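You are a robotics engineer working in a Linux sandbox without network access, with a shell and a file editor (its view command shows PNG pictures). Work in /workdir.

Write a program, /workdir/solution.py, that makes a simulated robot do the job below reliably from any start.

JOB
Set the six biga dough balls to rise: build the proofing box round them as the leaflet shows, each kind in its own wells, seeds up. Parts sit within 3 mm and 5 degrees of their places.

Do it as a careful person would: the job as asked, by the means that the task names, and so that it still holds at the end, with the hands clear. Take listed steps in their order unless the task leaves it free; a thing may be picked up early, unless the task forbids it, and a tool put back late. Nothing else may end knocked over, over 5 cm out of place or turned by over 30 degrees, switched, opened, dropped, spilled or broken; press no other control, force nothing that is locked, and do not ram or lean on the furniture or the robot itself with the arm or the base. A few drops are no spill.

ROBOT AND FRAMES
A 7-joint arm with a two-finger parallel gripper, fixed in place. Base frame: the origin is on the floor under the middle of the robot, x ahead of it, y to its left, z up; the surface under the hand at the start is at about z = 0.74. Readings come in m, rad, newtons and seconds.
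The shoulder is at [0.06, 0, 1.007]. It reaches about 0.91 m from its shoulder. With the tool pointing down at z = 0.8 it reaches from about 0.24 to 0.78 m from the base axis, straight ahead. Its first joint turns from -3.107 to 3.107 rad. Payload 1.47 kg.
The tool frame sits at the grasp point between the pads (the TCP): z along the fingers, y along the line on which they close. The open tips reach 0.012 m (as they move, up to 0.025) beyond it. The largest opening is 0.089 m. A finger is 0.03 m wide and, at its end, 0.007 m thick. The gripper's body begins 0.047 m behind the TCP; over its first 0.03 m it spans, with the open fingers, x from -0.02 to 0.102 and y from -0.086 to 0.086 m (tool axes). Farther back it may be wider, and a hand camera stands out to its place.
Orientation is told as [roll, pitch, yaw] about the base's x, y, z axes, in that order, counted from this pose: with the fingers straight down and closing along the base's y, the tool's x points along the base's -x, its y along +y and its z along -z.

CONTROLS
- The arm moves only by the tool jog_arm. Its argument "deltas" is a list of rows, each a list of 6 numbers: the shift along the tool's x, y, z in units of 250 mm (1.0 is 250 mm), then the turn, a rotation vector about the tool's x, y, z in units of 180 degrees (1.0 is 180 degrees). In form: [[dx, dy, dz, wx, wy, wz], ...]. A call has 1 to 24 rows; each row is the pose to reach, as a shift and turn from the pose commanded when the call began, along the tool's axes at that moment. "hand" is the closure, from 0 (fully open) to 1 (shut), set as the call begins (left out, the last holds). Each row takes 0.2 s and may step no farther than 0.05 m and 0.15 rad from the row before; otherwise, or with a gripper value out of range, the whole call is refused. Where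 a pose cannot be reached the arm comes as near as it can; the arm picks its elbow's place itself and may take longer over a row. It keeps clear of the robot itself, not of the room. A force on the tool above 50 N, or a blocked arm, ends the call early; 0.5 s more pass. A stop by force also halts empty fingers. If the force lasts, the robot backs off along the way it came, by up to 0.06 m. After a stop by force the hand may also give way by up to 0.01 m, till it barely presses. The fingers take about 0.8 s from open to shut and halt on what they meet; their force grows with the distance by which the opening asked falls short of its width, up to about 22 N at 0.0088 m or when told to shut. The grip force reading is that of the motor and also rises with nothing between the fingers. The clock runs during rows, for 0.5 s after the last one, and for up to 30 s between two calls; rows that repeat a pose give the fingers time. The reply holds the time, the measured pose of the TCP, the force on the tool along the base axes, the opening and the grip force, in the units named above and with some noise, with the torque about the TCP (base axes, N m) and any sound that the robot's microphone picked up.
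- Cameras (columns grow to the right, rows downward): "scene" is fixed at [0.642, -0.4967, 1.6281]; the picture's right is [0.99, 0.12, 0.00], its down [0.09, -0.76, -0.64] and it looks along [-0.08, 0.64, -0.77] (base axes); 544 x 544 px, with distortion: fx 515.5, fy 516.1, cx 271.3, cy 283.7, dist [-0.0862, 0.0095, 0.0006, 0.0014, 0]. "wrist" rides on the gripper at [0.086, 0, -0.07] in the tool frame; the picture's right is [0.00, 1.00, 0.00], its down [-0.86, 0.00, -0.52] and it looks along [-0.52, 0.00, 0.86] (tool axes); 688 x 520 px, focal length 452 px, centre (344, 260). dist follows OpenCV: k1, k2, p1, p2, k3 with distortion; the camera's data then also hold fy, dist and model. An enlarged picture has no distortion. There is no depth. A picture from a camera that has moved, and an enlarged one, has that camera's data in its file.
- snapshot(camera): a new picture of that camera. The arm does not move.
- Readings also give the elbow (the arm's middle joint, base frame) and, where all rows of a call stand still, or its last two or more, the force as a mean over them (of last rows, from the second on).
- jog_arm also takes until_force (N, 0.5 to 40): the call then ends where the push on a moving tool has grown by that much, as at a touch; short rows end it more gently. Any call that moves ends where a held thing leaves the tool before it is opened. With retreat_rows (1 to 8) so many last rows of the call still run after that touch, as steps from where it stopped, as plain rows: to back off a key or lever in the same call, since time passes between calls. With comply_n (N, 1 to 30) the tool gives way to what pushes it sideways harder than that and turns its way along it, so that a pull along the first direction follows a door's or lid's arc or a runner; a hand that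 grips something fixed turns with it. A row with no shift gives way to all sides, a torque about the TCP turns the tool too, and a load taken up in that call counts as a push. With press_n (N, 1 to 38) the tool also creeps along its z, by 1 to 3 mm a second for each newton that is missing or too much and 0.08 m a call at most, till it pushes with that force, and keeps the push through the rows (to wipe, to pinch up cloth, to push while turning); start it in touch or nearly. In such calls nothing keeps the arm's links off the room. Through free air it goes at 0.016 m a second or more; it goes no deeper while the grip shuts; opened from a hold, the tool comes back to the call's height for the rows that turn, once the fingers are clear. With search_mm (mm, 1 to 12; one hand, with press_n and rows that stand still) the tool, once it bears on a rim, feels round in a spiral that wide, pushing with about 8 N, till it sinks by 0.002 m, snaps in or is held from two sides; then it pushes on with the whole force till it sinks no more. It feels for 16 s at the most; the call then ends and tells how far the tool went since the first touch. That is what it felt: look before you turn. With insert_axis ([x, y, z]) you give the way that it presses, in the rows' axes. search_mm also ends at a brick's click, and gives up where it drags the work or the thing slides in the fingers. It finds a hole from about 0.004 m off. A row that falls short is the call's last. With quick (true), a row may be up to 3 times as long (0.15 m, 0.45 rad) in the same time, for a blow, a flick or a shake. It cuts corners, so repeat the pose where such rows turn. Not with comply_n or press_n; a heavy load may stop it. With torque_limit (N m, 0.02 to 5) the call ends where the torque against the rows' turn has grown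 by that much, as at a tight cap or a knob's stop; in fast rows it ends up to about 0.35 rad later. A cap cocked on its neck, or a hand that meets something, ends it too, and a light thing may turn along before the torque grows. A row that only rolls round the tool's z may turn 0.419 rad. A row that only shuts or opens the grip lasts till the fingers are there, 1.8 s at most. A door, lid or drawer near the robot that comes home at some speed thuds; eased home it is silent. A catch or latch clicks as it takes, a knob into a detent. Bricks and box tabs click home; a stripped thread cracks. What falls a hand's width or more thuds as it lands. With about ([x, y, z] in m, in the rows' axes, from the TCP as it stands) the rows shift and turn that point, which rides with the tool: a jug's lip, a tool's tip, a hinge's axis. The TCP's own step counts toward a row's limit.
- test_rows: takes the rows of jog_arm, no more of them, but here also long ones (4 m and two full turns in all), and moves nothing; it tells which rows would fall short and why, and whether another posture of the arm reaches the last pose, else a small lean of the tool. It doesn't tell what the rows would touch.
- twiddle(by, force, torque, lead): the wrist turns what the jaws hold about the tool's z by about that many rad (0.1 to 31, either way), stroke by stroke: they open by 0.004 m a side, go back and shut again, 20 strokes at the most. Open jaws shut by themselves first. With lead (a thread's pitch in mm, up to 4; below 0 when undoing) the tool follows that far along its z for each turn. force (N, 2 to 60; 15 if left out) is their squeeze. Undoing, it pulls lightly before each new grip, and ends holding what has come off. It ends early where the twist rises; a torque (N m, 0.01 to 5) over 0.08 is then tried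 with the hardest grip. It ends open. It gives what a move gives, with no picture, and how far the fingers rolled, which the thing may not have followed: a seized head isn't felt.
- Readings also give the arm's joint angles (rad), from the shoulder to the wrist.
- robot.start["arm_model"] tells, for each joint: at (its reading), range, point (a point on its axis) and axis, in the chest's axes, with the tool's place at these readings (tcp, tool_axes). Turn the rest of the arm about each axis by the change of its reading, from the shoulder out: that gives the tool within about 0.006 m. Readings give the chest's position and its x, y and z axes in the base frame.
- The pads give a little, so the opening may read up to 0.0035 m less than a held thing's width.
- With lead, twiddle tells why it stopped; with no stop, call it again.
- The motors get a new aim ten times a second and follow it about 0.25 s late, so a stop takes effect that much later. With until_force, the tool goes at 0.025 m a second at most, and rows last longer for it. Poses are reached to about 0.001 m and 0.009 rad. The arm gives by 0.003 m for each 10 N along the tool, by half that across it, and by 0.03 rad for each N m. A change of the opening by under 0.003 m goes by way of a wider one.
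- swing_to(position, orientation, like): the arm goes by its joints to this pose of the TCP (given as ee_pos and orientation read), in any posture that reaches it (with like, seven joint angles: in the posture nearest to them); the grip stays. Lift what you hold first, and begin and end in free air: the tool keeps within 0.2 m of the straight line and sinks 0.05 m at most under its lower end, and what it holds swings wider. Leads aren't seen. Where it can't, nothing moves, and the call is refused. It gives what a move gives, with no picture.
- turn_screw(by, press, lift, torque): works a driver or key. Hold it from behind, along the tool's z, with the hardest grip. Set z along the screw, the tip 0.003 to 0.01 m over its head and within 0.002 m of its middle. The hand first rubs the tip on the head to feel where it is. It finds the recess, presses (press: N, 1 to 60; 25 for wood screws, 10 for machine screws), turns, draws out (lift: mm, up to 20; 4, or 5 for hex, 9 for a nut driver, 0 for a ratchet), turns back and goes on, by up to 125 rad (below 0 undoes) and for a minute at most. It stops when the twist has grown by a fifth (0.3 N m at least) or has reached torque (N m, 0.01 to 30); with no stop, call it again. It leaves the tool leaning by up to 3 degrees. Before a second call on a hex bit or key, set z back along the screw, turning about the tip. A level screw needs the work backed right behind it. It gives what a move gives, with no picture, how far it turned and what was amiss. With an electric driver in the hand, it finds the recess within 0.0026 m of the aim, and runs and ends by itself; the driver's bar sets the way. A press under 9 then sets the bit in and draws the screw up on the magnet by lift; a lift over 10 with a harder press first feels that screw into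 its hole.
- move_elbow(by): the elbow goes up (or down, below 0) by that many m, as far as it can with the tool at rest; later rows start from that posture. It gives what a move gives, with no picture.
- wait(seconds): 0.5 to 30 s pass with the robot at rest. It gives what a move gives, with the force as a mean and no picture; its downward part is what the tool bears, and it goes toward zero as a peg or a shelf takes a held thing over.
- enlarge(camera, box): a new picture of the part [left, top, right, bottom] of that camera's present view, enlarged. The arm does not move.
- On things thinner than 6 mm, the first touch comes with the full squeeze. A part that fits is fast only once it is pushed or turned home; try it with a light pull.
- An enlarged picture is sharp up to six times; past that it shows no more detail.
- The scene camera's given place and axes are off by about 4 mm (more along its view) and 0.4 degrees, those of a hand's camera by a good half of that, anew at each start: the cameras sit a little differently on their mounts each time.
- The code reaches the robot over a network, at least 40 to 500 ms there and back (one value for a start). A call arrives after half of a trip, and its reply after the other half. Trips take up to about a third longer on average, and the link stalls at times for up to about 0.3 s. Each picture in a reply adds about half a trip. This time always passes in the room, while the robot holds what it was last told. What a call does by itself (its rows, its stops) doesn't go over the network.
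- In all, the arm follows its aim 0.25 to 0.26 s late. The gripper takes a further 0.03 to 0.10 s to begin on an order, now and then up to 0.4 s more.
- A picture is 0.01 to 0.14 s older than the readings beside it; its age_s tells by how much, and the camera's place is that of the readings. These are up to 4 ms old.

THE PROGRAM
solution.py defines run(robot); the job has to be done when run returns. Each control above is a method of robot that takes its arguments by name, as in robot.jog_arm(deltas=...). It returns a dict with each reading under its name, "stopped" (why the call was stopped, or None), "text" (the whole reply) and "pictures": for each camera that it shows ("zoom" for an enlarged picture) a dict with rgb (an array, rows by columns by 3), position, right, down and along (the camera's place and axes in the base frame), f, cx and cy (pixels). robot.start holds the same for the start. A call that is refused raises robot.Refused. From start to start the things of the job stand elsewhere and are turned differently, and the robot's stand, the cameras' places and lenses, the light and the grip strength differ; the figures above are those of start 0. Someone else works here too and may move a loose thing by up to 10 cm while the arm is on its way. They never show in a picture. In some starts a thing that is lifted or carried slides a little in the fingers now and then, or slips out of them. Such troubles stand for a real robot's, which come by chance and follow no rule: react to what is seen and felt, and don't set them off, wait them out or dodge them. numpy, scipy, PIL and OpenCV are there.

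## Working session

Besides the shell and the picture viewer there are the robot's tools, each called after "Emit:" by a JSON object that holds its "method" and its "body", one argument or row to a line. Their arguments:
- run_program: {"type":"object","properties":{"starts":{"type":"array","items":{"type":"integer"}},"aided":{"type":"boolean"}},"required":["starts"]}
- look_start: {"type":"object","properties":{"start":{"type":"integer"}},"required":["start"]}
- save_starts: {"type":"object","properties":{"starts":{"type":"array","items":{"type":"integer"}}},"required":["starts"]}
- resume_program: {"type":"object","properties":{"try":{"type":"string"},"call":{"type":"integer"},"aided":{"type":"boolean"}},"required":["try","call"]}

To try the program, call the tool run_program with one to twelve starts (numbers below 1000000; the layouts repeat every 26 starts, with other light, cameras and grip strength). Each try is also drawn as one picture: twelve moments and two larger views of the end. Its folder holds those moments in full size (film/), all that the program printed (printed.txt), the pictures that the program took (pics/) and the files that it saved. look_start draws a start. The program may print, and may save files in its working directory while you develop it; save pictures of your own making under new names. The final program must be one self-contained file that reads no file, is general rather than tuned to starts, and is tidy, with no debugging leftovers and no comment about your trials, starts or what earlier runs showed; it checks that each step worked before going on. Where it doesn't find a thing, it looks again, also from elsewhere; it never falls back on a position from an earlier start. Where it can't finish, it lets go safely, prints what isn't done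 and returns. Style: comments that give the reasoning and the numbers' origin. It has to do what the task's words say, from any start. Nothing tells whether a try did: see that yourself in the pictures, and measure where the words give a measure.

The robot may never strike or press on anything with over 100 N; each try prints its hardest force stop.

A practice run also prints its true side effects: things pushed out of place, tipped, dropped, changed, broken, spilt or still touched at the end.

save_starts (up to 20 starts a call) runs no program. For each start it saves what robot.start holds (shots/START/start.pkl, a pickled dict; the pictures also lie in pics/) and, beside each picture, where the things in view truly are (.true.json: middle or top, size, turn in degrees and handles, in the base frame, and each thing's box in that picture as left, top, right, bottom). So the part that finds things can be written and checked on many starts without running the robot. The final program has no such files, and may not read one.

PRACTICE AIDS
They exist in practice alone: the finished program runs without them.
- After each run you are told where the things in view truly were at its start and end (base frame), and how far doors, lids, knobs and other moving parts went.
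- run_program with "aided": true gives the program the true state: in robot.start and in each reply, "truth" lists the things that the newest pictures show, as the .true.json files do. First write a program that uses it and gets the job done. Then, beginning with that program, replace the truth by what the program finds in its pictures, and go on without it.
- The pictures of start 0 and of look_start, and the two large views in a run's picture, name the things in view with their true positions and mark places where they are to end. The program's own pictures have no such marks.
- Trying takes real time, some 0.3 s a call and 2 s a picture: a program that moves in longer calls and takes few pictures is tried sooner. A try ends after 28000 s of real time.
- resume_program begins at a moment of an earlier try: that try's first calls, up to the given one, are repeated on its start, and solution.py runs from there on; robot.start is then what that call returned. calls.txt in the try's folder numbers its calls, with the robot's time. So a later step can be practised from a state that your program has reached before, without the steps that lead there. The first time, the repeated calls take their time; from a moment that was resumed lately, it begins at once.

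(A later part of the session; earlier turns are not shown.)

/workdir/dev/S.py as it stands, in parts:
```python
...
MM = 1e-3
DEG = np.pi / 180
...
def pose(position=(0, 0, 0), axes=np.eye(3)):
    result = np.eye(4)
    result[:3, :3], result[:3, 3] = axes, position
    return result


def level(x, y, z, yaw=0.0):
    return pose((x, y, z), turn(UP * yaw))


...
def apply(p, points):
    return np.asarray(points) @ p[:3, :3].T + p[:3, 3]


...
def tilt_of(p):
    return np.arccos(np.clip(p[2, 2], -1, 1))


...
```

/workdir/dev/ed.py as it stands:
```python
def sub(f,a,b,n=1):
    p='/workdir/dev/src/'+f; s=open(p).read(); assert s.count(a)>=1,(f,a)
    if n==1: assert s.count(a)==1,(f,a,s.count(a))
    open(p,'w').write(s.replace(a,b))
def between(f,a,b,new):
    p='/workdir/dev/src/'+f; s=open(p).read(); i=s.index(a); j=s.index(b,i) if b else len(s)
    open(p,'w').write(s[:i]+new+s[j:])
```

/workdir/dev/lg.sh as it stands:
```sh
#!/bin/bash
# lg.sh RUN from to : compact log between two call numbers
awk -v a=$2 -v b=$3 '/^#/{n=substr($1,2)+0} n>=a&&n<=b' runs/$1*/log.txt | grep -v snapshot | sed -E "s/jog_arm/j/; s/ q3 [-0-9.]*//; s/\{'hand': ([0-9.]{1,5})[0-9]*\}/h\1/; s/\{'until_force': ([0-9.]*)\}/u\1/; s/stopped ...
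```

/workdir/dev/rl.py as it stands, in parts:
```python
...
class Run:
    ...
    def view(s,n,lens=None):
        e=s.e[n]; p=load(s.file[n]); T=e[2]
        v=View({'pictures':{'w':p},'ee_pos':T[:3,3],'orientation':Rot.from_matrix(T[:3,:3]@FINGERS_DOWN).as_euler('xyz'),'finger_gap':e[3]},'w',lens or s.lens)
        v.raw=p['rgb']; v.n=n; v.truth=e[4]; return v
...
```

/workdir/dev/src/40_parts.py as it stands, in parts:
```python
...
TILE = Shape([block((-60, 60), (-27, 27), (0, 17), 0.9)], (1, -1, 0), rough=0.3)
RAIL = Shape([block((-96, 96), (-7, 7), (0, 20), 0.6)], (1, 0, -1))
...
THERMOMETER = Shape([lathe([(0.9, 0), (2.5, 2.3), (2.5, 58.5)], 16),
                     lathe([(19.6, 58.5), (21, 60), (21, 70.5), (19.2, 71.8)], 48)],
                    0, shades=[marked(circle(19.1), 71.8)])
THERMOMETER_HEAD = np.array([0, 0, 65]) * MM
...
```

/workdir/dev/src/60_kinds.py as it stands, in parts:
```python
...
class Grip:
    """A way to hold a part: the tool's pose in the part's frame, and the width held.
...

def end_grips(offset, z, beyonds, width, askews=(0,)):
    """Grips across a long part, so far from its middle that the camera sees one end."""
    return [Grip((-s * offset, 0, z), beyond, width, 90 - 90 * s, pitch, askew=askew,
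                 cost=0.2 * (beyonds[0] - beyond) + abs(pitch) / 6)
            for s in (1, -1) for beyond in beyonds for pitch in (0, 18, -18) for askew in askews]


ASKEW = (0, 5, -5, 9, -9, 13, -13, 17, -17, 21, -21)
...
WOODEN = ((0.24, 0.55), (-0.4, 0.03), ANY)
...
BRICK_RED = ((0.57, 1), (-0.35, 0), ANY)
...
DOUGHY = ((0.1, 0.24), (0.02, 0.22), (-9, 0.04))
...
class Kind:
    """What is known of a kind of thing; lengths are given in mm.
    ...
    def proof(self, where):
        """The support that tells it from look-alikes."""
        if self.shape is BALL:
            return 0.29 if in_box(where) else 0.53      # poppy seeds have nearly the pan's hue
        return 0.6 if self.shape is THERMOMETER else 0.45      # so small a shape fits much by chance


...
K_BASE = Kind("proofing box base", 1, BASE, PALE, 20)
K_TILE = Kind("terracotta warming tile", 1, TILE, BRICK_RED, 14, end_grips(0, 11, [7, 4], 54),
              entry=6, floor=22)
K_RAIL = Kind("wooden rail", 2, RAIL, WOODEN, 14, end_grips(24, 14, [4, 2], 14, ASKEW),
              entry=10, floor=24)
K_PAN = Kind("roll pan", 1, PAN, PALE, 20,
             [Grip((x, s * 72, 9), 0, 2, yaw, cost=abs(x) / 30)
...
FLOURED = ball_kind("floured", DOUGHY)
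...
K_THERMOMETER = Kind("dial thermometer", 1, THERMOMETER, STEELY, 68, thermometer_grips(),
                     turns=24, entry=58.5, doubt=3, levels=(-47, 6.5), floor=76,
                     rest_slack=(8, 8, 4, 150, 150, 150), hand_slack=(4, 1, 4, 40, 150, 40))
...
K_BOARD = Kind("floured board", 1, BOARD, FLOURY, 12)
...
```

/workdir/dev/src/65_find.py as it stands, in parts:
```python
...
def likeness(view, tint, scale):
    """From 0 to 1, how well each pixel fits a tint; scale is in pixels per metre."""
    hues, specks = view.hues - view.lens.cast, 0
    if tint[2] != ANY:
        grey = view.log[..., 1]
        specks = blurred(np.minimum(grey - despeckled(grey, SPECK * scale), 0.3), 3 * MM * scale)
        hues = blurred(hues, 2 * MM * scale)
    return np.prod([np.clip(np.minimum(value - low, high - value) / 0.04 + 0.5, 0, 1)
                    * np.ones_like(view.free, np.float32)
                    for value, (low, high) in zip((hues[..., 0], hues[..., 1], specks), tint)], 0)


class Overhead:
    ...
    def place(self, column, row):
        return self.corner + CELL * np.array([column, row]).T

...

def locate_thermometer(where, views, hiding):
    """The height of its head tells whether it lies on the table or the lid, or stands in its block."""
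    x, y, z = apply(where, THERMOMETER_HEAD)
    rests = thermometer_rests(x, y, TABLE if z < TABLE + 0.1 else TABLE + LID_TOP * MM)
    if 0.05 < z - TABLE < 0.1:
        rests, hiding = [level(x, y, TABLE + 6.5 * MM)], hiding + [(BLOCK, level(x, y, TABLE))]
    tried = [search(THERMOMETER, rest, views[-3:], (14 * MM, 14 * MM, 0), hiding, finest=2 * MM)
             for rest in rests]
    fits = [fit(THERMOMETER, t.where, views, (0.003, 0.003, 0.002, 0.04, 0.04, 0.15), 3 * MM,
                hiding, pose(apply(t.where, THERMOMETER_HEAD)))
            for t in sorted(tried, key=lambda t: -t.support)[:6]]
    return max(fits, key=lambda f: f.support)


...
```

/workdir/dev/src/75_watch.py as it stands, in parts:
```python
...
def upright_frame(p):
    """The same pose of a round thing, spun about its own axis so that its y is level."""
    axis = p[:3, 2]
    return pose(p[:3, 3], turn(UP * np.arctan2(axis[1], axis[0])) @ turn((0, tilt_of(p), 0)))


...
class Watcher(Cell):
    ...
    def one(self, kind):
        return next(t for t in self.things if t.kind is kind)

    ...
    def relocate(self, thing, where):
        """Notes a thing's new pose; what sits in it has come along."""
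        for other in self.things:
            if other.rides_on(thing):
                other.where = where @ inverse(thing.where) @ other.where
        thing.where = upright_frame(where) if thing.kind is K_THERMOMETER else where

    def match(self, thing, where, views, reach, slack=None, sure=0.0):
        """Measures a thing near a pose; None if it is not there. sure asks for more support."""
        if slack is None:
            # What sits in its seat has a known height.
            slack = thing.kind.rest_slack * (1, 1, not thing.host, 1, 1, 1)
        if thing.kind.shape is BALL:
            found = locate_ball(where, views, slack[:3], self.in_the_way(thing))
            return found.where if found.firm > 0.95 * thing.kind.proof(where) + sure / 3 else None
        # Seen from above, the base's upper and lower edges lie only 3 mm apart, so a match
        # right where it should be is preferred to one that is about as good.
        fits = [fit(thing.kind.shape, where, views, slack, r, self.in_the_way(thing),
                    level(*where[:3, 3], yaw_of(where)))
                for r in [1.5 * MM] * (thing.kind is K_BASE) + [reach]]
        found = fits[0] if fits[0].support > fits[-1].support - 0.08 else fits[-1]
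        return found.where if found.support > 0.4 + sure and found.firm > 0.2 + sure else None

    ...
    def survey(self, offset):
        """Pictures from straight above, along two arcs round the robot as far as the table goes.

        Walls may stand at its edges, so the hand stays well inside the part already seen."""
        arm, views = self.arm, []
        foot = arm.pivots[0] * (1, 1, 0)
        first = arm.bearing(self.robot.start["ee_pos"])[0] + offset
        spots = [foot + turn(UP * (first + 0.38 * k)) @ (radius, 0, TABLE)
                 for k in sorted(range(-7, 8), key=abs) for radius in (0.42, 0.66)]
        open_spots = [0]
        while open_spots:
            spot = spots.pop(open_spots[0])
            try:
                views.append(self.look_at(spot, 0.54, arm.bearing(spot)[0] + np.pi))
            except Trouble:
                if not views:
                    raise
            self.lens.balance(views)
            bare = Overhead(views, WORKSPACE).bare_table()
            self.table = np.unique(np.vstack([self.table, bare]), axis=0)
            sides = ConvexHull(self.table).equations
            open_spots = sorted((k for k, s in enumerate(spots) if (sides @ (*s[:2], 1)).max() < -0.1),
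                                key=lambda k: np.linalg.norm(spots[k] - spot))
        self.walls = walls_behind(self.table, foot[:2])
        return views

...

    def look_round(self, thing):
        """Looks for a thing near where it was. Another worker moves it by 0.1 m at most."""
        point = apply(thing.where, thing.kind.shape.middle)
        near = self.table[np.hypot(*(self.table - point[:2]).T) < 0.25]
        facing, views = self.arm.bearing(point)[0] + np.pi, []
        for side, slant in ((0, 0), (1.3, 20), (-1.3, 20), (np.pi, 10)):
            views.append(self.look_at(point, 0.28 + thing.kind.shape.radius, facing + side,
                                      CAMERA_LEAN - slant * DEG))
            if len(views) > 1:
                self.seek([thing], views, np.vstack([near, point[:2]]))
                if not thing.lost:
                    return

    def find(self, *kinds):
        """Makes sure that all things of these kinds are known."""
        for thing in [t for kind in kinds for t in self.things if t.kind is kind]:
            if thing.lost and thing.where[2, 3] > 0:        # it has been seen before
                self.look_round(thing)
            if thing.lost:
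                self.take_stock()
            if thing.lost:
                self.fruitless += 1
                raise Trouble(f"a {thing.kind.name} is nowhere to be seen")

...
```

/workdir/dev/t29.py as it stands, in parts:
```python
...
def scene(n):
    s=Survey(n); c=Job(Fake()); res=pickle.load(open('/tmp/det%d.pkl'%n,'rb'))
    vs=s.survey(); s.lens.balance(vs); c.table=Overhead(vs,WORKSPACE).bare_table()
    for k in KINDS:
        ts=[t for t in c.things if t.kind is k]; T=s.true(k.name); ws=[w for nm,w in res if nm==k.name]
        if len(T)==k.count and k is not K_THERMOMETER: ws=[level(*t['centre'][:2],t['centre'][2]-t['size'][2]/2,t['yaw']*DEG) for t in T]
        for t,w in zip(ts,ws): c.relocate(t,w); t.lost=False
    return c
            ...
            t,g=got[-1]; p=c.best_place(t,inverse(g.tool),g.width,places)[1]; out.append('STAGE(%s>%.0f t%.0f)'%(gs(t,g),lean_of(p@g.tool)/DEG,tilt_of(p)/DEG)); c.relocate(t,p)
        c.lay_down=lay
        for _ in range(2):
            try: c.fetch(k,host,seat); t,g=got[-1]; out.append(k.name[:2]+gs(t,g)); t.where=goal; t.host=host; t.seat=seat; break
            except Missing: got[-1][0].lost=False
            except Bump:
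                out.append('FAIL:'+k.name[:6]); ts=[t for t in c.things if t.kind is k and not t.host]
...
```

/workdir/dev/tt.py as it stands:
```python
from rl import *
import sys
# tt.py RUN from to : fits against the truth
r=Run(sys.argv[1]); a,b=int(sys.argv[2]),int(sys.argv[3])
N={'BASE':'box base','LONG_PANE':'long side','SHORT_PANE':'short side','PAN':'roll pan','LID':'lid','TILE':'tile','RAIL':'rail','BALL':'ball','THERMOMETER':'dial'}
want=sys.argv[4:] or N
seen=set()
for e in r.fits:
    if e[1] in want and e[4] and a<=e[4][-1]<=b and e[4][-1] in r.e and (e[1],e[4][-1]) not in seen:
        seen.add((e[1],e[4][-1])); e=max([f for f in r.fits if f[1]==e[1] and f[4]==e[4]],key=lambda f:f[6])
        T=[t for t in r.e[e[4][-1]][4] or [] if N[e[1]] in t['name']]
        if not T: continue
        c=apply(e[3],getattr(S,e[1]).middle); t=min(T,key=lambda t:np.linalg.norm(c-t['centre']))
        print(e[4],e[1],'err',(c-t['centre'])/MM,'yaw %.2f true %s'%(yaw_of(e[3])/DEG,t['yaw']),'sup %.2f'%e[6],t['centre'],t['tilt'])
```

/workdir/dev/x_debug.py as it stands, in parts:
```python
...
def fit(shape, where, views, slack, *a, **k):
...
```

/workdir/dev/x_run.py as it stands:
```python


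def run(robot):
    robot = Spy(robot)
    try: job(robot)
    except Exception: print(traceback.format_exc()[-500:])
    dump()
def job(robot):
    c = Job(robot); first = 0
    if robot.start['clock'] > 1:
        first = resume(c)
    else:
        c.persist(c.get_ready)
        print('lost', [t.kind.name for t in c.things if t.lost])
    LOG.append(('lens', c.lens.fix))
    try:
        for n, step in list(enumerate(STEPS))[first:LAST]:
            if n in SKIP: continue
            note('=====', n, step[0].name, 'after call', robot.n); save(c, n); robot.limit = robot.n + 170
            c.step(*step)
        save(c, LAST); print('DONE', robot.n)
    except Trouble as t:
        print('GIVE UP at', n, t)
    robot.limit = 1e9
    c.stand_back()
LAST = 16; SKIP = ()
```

View /workdir/v/a.png

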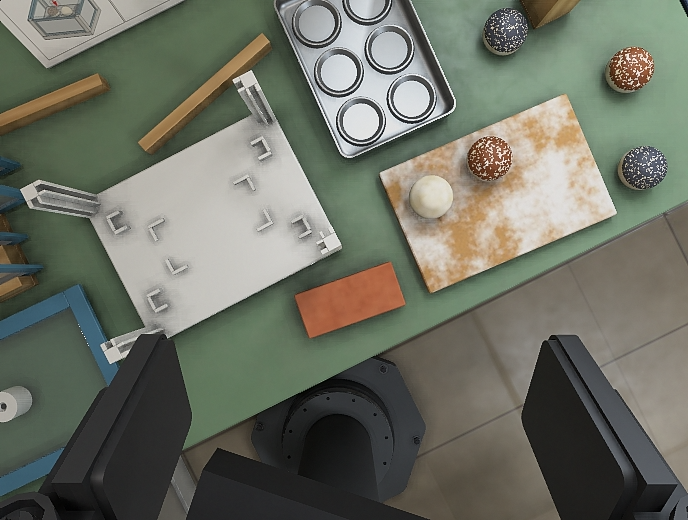

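```bash
cd /workdir/dev; cat > /tmp/e1.py <<'EOF'
from ed import *
between('60_kinds.py','def end_grips(','ASKEW =','''def cross_grips(offsets, z, beyonds, width, askews):
    """Grips across a long part. offsets tell how far from its middle, towards the camera;
    the first is the best, as the camera then sees an end and the part hangs level."""
    return [Grip((-s * offset, 0, z), beyond, width, 90 - 90 * s, pitch, askew=askew,
                 cost=0.2 * (beyonds[0] - beyond) + abs(pitch) / 6 + abs(offset - offsets[0]) / 20)
            for offset, s, beyond, pitch, askew
            in itertools.product(offsets, (1, -1), beyonds, (0, 18, -18), askews)]


''')
sub('60_kinds.py','''K_TILE = Kind("terracotta warming tile", 1, TILE, BRICK_RED, 14, end_grips(0, 11, [7, 4], 54),
              entry=6, floor=22)
K_RAIL = Kind("wooden rail", 2, RAIL, WOODEN, 14, end_grips(24, 14, [4, 2], 14, ASKEW),
              entry=10, floor=24)
''','''K_TILE = Kind("terracotta warming tile", 1, TILE, BRICK_RED, 14,
              cross_grips((0, 14, -14, 28, -28), 11, (7, 4), 54, ASKEW[:5]), entry=6, floor=22)
K_RAIL = Kind("wooden rail", 2, RAIL, WOODEN, 14,
              cross_grips((24, 50, -10), 14, (4, 2), 14, ASKEW), entry=10, floor=24)
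''')
sub('60_kinds.py','''        return 0.6 if self.shape is THERMOMETER else 0.45      # so small a shape fits much by chance
''','''        # Lying down, so small a shape as the thermometer fits much by chance.
        return 0.6 if self.shape is THERMOMETER and tilt_of(where) > 30 * DEG else 0.45
''')
sub('75_watch.py','''        thing.where = upright_frame(where) if thing.kind is K_THERMOMETER else where
''','''        thing.where = upright_frame(where) if lies_over(where) else where
''')
sub('75_watch.py','''            slack = thing.kind.rest_slack * (1, 1, not thing.host, 1, 1, 1)
''','''            slack = thing.kind.rest_slack * (1, 1, not thing.host, 1, 1, 1)
            slack[3:] *= thing.kind is not K_THERMOMETER or lies_over(where)
''')
sub('65_find.py','''def locate_thermometer(''','''def lies_over(where):
    """Whether a thing lies on its side, rather than standing on either end."""
    return abs(where[2, 2]) < 0.8


def locate_thermometer(''')
sub('65_find.py','''    fits = [fit(THERMOMETER, t.where, views, (0.003, 0.003, 0.002, 0.04, 0.04, 0.15), 3 * MM,
                hiding, pose(apply(t.where, THERMOMETER_HEAD)))
''','''    fits = [fit(THERMOMETER, t.where, views, np.r_[3, 3, 2, lies_over(t.where) * np.r_[40, 40, 150]] * MM,
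                3 * MM, hiding, pose(apply(t.where, THERMOMETER_HEAD)))
''')
sub('65_find.py','''    return np.prod([np.clip(np.minimum(value - low, high - value) / 0.04 + 0.5, 0, 1)
                    * np.ones_like(view.free, np.float32)
                    for value, (low, high) in zip((hues[..., 0], hues[..., 1], specks), tint)], 0)
''','''    match = np.prod([np.clip(np.minimum(value - low, high - value) / 0.04 + 0.5, 0, 1)
                     * np.ones_like(view.free, np.float32)
                     for value, (low, high) in zip((hues[..., 0], hues[..., 1], specks), tint)], 0)
    # Floured dough is the brightest thing on the table; where it is overexposed, it has no hue.
    return np.maximum(match, (view.rgb.max(2) > 248) & (tint is DOUGHY))
''')
sub('75_watch.py','''            sides = ConvexHull(self.table).equations
            open_spots = sorted((k for k, s in enumerate(spots) if (sides @ (*s[:2], 1)).max() < -0.1),
                                key=lambda k: np.linalg.norm(spots[k] - spot))
''','''            sides = ConvexHull(self.table).equations
            sides[:, 2] += 0.1 * (sides @ (*foot[:2], 1) < 0)
            open_spots = sorted((k for k, s in enumerate(spots) if (sides @ (*s[:2], 1)).max() < 0),
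                                key=lambda k: np.linalg.norm(spots[k] - spot))
''')
sub('75_watch.py','''        Walls may stand at its edges, so the hand stays well inside the part already seen."""
''','''        Walls may stand at its far edges, so the hand stays 0.1 m inside the part already seen."""
''')
sub('75_watch.py','''    def look_round(self, thing):
        """Looks for a thing near where it was. Another worker moves it by 0.1 m at most."""
        point = apply(thing.where, thing.kind.shape.middle)
''','''    def look_round(self, thing, place):
        """Looks for a thing near a place. Another worker moves it by 0.1 m at most."""
        point = apply(place, thing.kind.shape.middle)
''')
sub('75_watch.py','''            if thing.lost and thing.where[2, 3] > 0:        # it has been seen before
                self.look_round(thing)
            if thing.lost:
''','''            if thing.lost and thing.where[2, 3] > 0:        # it has been seen before
                self.look_round(thing, thing.where)
            if thing.lost and thing.kind is FLOURED and not self.one(K_BOARD).lost:
                self.look_round(thing, self.one(K_BOARD).where)     # white on white, from near
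            if thing.lost:
''')
EOF
PYTHONPATH=. python3 /tmp/e1.py; cd ..; python3 dev/build.py dev/x_debug.py dev/x_run.py; sed -i 's/c.table=Overhead(vs,WORKSPACE).bare_table()/c.table=Overhead(vs,WORKSPACE).bare_table(); c.walls=walls_behind(c.table,np.array([.06,0]))/; s/except Missing: got\[-1\]\[0\].lost=False/except Missing: 1\/0/; s/except Bump:/except Trouble as e:\n                if "laid down" in str(e): continue/' dev/t29.py; sed -i 's/c.lay_down=lay/c.lay_down=lay; c.set_stand=lambda:0/' dev/t29.py; ls /tmp/det2*.pkl | head -2; time dev/par.sh dev/t29.py
```

```text
/tmp/det26.pkl
/tmp/det27.pkl
Still running in the background as job /tmp/bash_jobs.1000/fded73cf60ea (pid 10066).
```

```bash
cat /tmp/a.txt /tmp/b.txt
```

```text
26 56s wo0/0c0.4 wo0/0c0.4 po24/24 fl12/12 di36/36c1.0
27 43s wo0/0c0.4 wo0/0c0.4 di32/54c2.5
28 55s wo0/0c0.4 wo0/0c0.4 di27/45
29 115s te5/0c2.1 wo0/0c0.4 wo0/0c0.4 fl12/12 STAGE(0/72>0 t72) di27/45
30 143s wo5/0c1.9 wo0/0c0.4 fl24/24 lo18/18c1.0 lo0/0c0.5 STAGE(22/90c1.0>0 t90) di36/54
31 106s wo0/0c0.4 wo0/0c0.4 STAGE(55/126c2.5>36 t90) di36/54
39 48s wo0/0c0.4 wo0/0c0.4 lo18/18c1.0 di55/36c1.0
40 105s te5/0c2.1 wo0/0c0.4 wo0/0c0.4 fl12/12 FAIL:dial t
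41 56s te5/0c2.1 wo0/0c0.4 wo0/0c0.4 fl12/12 di28/45
42 57s te0/0c1.4 wo0/0c0.4 wo0/0c0.4 fl26/26c1.3 fl12/12 di37/36
43 129s wo0/0c0.4 wo0/0c0.4 fl16/16c1.3 FAIL:long s STAGE(18/90>0 t90) di36/54
44 71s wo5/0c1.9 wo0/0c0.4 fl12/12 FAIL:long s FAIL:long s di22/54c2.5
45 64s wo0/0c0.4 wo0/0c1.7 fl24/24 FAIL:long s di37/36
```

```bash
cd /workdir; for r in 028_start67 027_start64; do a=$(grep "===== 14" runs/$r/log.txt | awk '{print $NF}'); b=$(grep "===== 15" runs/$r/log.txt | awk '{print $NF}'); python3 dev/tt.py $r $((a+12)) $b BASE LID | cut -c1-100; bash dev/lg.sh $r $((a+14)) $b | grep -v "fit \|search" | cut -c1-110 | grep -v swing | tail -18; done
```

```text
[477] LID err [-1.41 -0.01  1.05] yaw 82.84 true -97.0 sup 0.87 [0.514, -0.053, 0.892] 0
[477] BASE err [-1.57  0.14  0.26] yaw 82.75 true -97.0 sup 0.99 [0.467, -0.045, 0.799] 0
[480] LID err [-1.17 -0.69  0.3 ] yaw 82.82 true -97.0 sup 0.95 [0.467, -0.045, 0.88] 0
[477, 480] BASE err [-1.56  0.22  0.26] yaw 82.75 true -97.0 sup 0.69 [0.467, -0.045, 0.799] 0
[492] BASE err [-13.56 -12.78   0.26] yaw 82.75 true -97.0 sup 0.09 [0.467, -0.045, 0.799] 0
[495, 497] BASE err [-0.96  0.14  0.26] yaw 82.77 true -97.0 sup 1.00 [0.467, -0.045, 0.799] 0
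[495, 497] LID err [-1.05 -0.55  0.78] yaw 82.87 true -97.0 sup 0.98 [0.467, -0.045, 0.868] 0
settle [0.15,-0.75,0.16] [1.79,-2.46,-1.18]
#483 969.8 j 2  [467.,-45.2,906.6] F [-0.1,-0.2,-2.1] [-0.01,0.02,-0.06] gap 33.9/28N 
#484 971.1 j 3  [467.,-45.2,906.8] F [-0.2,0.1,-3.1] [0.01,-0.02,0.02] gap 33.9/28N 
#485 973.5 j 9 u3 [466.7,-45.5,899.2] F [0.5,-0.5,-1.6] [-0.01,0.,0.02] gap 33.9/28N 
#486 974.7 j 3  [466.8,-45.5,899.4] F [0.1,-0.4,-2.8] [0.02,0.02,0.01] gap 33.9/28N 
entry False [0.3,-0.5,0.3,0.01,0.04,-0.01] -0.004876 -2.061
swung 0
#487 977.1 j 9 u3 [466.5,-45.8,893.6] F [-0.2,0.1,-2.8] [0.,0.01,-0.04] gap 33.9/28N TOUCH9
left 0.1382
centre [0.34,1.46,-0.]
#488 978.5 j 4  [466.7,-45.3,896.4] F [0.4,-0.1,-1.9] [-0.02,-0.01,0.] gap 33.9/28N 
#489 980.2 j 4 u3 [466.8,-45.2,893.6] F [0.1,0.2,-3.] [-0.02,0.01,-0.03] gap 33.9/28N TOUCH4
centre [0.04,0.86,-0.]
#490 981.2 j 1 h0.567 [467.,-45.2,893.8] F [0.2,0.4,0.9] [0.,0.03,0.01] gap 38.4/0N 
#491 982.8 j 5  [466.,-42.9,933.3] F [-0.3,-0.1,-0.3] [-0.03,-0.01,-0.04] gap 38.4/0N 
#493 984.9 j 1 h0.0 [466.1,-42.9,933.1] F [-0.7,-0.3,0.3] [-0.01,0.01,0.02] gap 88.7/0N 
check [-0.71,-0.,-0.17] 0.1063 0.03728
===== 15 dial thermometer after call 497
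[427] LID err [-0.71 -0.86  0.65] yaw 137.19 true 137.0 sup 0.90 [0.437, 0.334, 0.891] 0
[427] BASE err [-1.11 -0.44 -0.46] yaw -42.80 true -43.0 sup 0.84 [0.405, 0.299, 0.799] 0
[430] LID err [-0.59 -1.39  0.49] yaw 137.21 true 137.0 sup 0.96 [0.405, 0.299, 0.881] 0
[427, 430] BASE err [-1.17 -0.38 -0.46] yaw -42.79 true -43.0 sup 0.59 [0.405, 0.299, 0.799] 0
[438] BASE err [-12.27 -12.08  -0.57] yaw -42.66 true -43.0 sup 0.27 [0.405, 0.299, 0.799] 0
[441, 443] BASE err [-0.86 -0.06 -0.46] yaw -42.78 true -43.0 sup 1.00 [0.405, 0.299, 0.799] 0
[441, 443] LID err [-0.49 -0.72  0.94] yaw 137.24 true 137.0 sup 0.98 [0.405, 0.3, 0.868] 0
#428 891.6 j 3  [404.8,298.8,915.5] F [-0.8,0.3,-2.6] [-0.01,-0.01,0.04] gap 34.1/26N 
#429 892.8 j 2 u4 [405.2,298.9,904.1] F [-0.1,-0.2,-1.5] [-0.01,-0.01,0.01] gap 34.1/26N 
settle [-0.46,1.02,-0.25] [4.6,-1.76,-0.06]
#431 894.4 j 2  [405.1,300.1,904.8] F [0.1,0.3,-1.8] [-0.03,0.01,-0.01] gap 34.1/26N 
settle [-0.37,-0.18,-0.95] [4.6,-1.76,-2.06]
#432 895.7 j 3  [405.1,300.,904.9] F [0.,0.3,-2.9] [-0.01,-0.03,-0.02] gap 34.1/25N 
#433 898.3 j 10 u3 [405.,300.4,894.6] F [0.1,0.4,-2.9] [-0.01,-0.01,0.02] gap 34.1/26N 
#434 899.5 j 3  [405.,300.5,894.9] F [-0.1,-0.6,-2.6] [0.,-0.01,0.02] gap 34.1/26N 
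entry False [-0.1,-0.9,0.3,0.01,0.02,0.04] -0.02147 -3.95
swung 0
#435 901.4 j 8 u3 [405.,300.4,892.5] F [-0.4,0.3,-3.5] [0.01,-0.01,0.02] gap 34.1/26N TOUCH6
left 1.65
centre [-0.28,-0.47,-0.]
#436 902.4 j 1 h0.567 [404.5,300.8,892.5] F [0.,0.3,-0.7] [0.01,0.01,-0.01] gap 38.5/0N 
#437 904.0 j 5  [405.2,300.4,932.2] F [-0.6,-0.6,-0.5] [-0.02,-0.02,-0.06] gap 38.5/0N 
#439 906.0 j 1 h0.0 [405.,300.2,931.8] F [0.1,-0.5,-0.3] [0.,-0.01,0.01] gap 88.3/0N 
check [0.,0.5,0.7] 0.01906 0.1439
===== 15 dial thermometer after call 443
```

```bash
cd /workdir; cat /tmp/bash_jobs.1000/fded73cf60ea/rc 2>/dev/null; ps aux | grep t29 | head; wc -l dev/src/*; ls runs | tail -8
```

```text
agent    10075  0.0  0.1   5260  4164 ?        S    04:12   0:00 /bin/bash dev/par.sh dev/t29.py
agent    10170  0.0  0.0   4320  2660 ?        S    04:23   0:00 grep t29
    87 dev/src/10_geom.py
   192 dev/src/20_arm.py
   134 dev/src/30_shapes.py
    91 dev/src/40_parts.py
   216 dev/src/50_vision.py
    95 dev/src/55_match.py
   163 dev/src/60_kinds.py
   166 dev/src/65_find.py
   156 dev/src/70_cell.py
   189 dev/src/75_watch.py
   321 dev/src/80_skills.py
   193 dev/src/90_job.py
  2003 total
027_start61
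027_start62
027_start63
027_start64
028_start65
028_start66
028_start67
028_start68
```

```bash
cd /workdir; cat dev/src/10_geom.py dev/src/20_arm.py
```

```text
import itertools
from collections import namedtuple

import cv2
import numpy as np
from scipy.spatial import ConvexHull, KDTree
from scipy.spatial.transform import Rotation

MM = 1e-3
DEG = np.pi / 180
UP = np.array([0.0, 0.0, 1.0])
TABLE = 0.74                              # height of the table, from the robot's data sheet
FINGERS_DOWN = np.diag([-1.0, 1.0, -1.0])  # the tool's axes at orientation [0, 0, 0]


class Trouble(Exception):
    """A step did not work; the message says what was seen or felt."""


# --------------------------------------------------------------------------------------
# Poses are 4 x 4 matrices
# --------------------------------------------------------------------------------------

def turn(vector):
    return cv2.Rodrigues(np.asarray(vector, float))[0]


def turn_vector(matrix):
    return Rotation.from_matrix(matrix[:3, :3]).as_rotvec()


def pose(position=(0, 0, 0), axes=np.eye(3)):
    result = np.eye(4)
    result[:3, :3], result[:3, 3] = axes, position
    return result


def level(x, y, z, yaw=0.0):
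    return pose((x, y, z), turn(UP * yaw))


def inverse(p):
    return pose(-p[:3, :3].T @ p[:3, 3], p[:3, :3].T)


def apply(p, points):
    return np.asarray(points) @ p[:3, :3].T + p[:3, 3]


def shifted(p, by):
    return pose(p[:3, 3] + by, p[:3, :3])


def raised(p, by):
    return shifted(p, UP * by)


def at_height(p, z):
    return raised(p, z - p[2, 3])


def wrap(angle, period=2 * np.pi):
    return (angle + period / 2) % period - period / 2


def yaw_of(p):
    """Heading of a pose, taken from its y axis, which stays level when a tool is pitched."""
    return np.arctan2(-p[0, 1], p[1, 1])


def tilt_of(p):
    return np.arccos(np.clip(p[2, 2], -1, 1))


def distance(a, b):
    return np.linalg.norm(a[:3, 3] - b[:3, 3])


def tool_axes(yaw, pitch=0.0):
    """Fingers down, camera looking towards yaw. Pitch raises the camera over the fingers."""
    return turn(UP * yaw) @ turn((0, pitch, 0)) @ FINGERS_DOWN


def unit(v):
    return v / np.maximum(np.linalg.norm(v, axis=-1, keepdims=True), 1e-12)


# --------------------------------------------------------------------------------------
# The arm
# --------------------------------------------------------------------------------------

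FULL_GAP = 0.0888
SHIFT_STEP, TURN_STEP = 1 * MM, 0.009     # how finely the arm can be moved (data sheet)


def whole_steps(values, step):
    """Rounds to whole steps, a little towards zero so that noise causes no hunting."""
    return np.sign(values) * np.floor(np.abs(values) / step + 0.42) * step


def tip_depth(gap):
    """How far the finger tips stand beyond the TCP. The fingers swing on links, so the
    depth follows a circle through 12 mm (open) and 25 mm (nearly shut)."""
    return 0.0253 - 0.053 + np.sqrt(0.053 ** 2 - (gap / 2 - 0.0093) ** 2)


def tool_pose(reading):
    angles = Rotation.from_euler("xyz", reading["orientation"])
    return pose(reading["ee_pos"], angles.as_matrix() @ FINGERS_DOWN)


class Arm:
    """Moves the tool to poses given in the base frame."""

    def __init__(self, robot):
        self.robot = robot
        self.reading = robot.start
        self.aim = self.tool               # the pose last commanded; jog rows count from it
        self.asked_gap = self.gap
        self.knocks = 0                    # how often the robot has stopped at a hard push
        model = robot.start["arm_model"]
        chest = pose(robot.start["chest position"], np.transpose(robot.start["chest axes"]))
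        self.rest = np.array(model["at"])
        self.rest_tool = pose(apply(chest, model["tcp"]), self.tool[:3, :3])
        self.pivots = apply(chest, model["point"])
        self.axes = unit(np.array(model["axis"]) @ chest[:3, :3].T)
        self.limits = np.array(model["range"])

    @property
    def tool(self):
        return tool_pose(self.reading)

    @property
    def gap(self):
        return self.reading["finger_gap"]

    @property
    def joints(self):
        return np.array(self.reading["joint angles"])

    def bearing(self, point):
        """Direction and distance of a point from the shoulder, seen from above."""
        d = np.asarray(point)[:2] - self.pivots[0, :2]
        return np.arctan2(d[1], d[0]), np.hypot(*d)

    def forward(self, joints):
        """The tool's pose and the 6 x 7 Jacobian at these joint angles."""
        link, axes, pivots = np.eye(4), np.empty((7, 3)), np.empty((7, 3))
        for k, change in enumerate(joints - self.rest):
            axes[k], pivots[k] = link[:3, :3] @ self.axes[k], apply(link, self.pivots[k])
            r = turn(self.axes[k] * change)
            link = link @ pose(self.pivots[k] - r @ self.pivots[k], r)
        tool = link @ self.rest_tool
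        return tool, np.vstack([np.cross(axes, tool[:3, 3] - pivots).T, axes.T])

    def posture(self, goal, spare=0.1):
        """Joint angles for a pose with the elbow straight up, or None.

        The joints must have spare (rad) to their ends, to the stretched arm (joint 4 at 0.4)
        and to the straight wrist (joint 6 at 0), so that small corrections remain possible."""
        wrist = goal[:3, 3] - 0.25 * goal[:3, 2]
        if np.linalg.norm(wrist - self.pivots[0]) > 0.76:
            return None
        heading, _ = self.bearing(wrist)
        q = np.array([heading, 0.4, 0, 1.6, 0, 1.2, wrap(heading - yaw_of(goal) - np.pi)])
        free = [0, 1, 3, 4, 5, 6]
        for _ in range(20):
            tool, jacobian = self.forward(q)
            error = np.r_[goal[:3, 3] - tool[:3, 3], turn_vector(goal @ inverse(tool))]
            if np.abs(error).max() < 3e-4:
                q[6] = wrap(q[6])
                margins = np.r_[q - self.limits[:, 0], self.limits[:, 1] - q,
                                (q[3] - 0.4) / 2, q[5] / 1.5]
                return q if margins.min() > spare else None
            j = jacobian[:, free]
            step = np.linalg.solve(j.T @ j + 1e-5 * np.eye(6), j.T @ error)
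            q[free] += step * min(1, 0.5 / np.abs(step).max())
        return None

    def within_reach(self, goal):
        """The pose, leaning outward (or inward, if near) by as much as the arm needs to get there."""
        heading, radius = self.bearing(goal[:3, 3])
        for lean in np.arange(0, 25, 3) * DEG * np.sign(radius - 0.4):
            leaning = pose(goal[:3, 3], turn(turn(UP * heading) @ (0, -lean, 0)) @ goal[:3, :3])
            if self.posture(leaning, 0.2) is not None:
                return leaning
        return goal

    def read(self, reply):
        self.reading = reply
        self.knocks += "passed its limit" in (reply["stopped"] or "")

    def jog(self, poses, **options):
        """Runs through the poses; returns why the robot stopped early, or None."""
        for first in range(0, len(poses), 20):
            part = poses[first:first + 20]
            local = [inverse(self.aim) @ p for p in part]
            rows = [np.r_[p[:3, 3] / 0.25, turn_vector(p) / np.pi].tolist() for p in local]
            self.read(self.robot.jog_arm(deltas=rows, **options))
            start, self.aim = self.aim, part[-1]
            miss = inverse(self.aim) @ self.tool
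            astray = np.linalg.norm(miss[:3, 3]) > 6 * MM or np.linalg.norm(turn_vector(miss)) > 0.05
            if self.reading["stopped"] or astray:
                # After a touch the robot aims at how far it got along its way; after any
                # other stop, at where it stands.
                way = unit(self.aim[:3, 3] - start[:3, 3])
                got = shifted(start, way * (way @ (self.tool - start)[:3, 3]))
                self.aim = got if "row's line" in self.reading["text"] else self.tool
                return self.reading["stopped"] or "the arm fell short"
        return None

    @staticmethod
    def line(start, goal, step=0.04, spin=None):
        """Poses along the straight way to the goal, eased at both ends.

        spin is the turn about the vertical, where the short way round is not wanted."""
        spin = wrap(yaw_of(goal) - yaw_of(start)) if spin is None else spin
        lean = turn_vector(turn(-UP * spin) @ goal[:3, :3] @ start[:3, :3].T)
        rows = max(distance(start, goal) / step, (abs(spin) + np.linalg.norm(lean)) / 0.14)
        speeds = np.ones(max(int(np.ceil(rows)), 1))
        if len(speeds) > 2:
            speeds = np.r_[0.5, speeds[1:], 0.5]
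        return [pose(start[:3, 3] + s * (goal[:3, 3] - start[:3, 3]),
                     turn(UP * spin * s) @ turn(lean * s) @ start[:3, :3])
                for s in np.cumsum(speeds) / speeds.sum()]

    def move(self, *corners, step=0.04, spin=None):
        """Straight moves through free air. Each corner's row is repeated, so that the arm
        comes to rest there and does not cut it."""
        stop = self.jog([p for start, goal in zip((self.aim, *corners), corners)
                         for p in self.line(start, goal, step, spin) + [goal]])
        if stop:
            raise Trouble(f"a move ended early ({stop})")

    def settle(self, goal, point=(0, 0, 0)):
        """Brings a point that rides with the tool, and the tool's axes, as near to goal as the
        drives allow. They move in whole steps, so the aim is changed by whole steps too."""
        for _ in range(3):
            spin = whole_steps(turn_vector(goal @ inverse(self.tool)), TURN_STEP)
            turned = pose(self.tool[:3, 3], turn(spin) @ self.tool[:3, :3])
            shift = whole_steps(apply(goal, point) - apply(turned, point), SHIFT_STEP)
            note("settle", (apply(goal, point) - apply(self.tool, point)) / MM, turn_vector(goal @ inverse(self.tool)) / MM)
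            if not (spin.any() or shift[:2].any() or abs(shift[2]) > SHIFT_STEP):
                break
            self.move(pose(self.aim[:3, 3] + shift, turn(spin) @ self.aim[:3, :3]))

    def feel(self):
        """The mean force and torque on the tool at rest."""
        self.jog([self.aim] * 3)
        return np.r_[self.reading["force"], self.reading["moment"]]

    def spin_to(self, goal):
        """The turn about the vertical that keeps the last joint inside its range."""
        q = self.posture(goal)
        if q is None:
            raise Trouble("a pose is out of reach")
        short = wrap(yaw_of(goal) - yaw_of(self.aim))
        swept = self.bearing(goal[:3, 3])[0] - self.bearing(self.aim[:3, 3])[0]
        wanted = swept - (q[6] - self.joints[6])
        return wanted + wrap(short - wanted)

    def swing(self, goal):
        """A move by the joints, which also brings the elbow back up."""
        q = self.posture(goal)
        if q is None:
            raise Trouble("a pose is out of reach")
        angles = Rotation.from_matrix(goal[:3, :3] @ FINGERS_DOWN).as_euler("xyz")
        self.read(self.robot.swing_to(position=goal[:3, 3].tolist(), orientation=angles.tolist(),
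                                      like=q.tolist()))
        self.aim = goal
        if self.reading["stopped"] or distance(self.tool, goal) > 4 * MM:
            self.aim = self.tool
            raise Trouble(f"a swing ended early ({self.reading['stopped']})")

    def set_gap(self, gap):
        self.asked_gap = max(gap, 0)
        self.jog([self.aim], hand=float(np.clip(1 - gap / FULL_GAP, 0, 1)))
```

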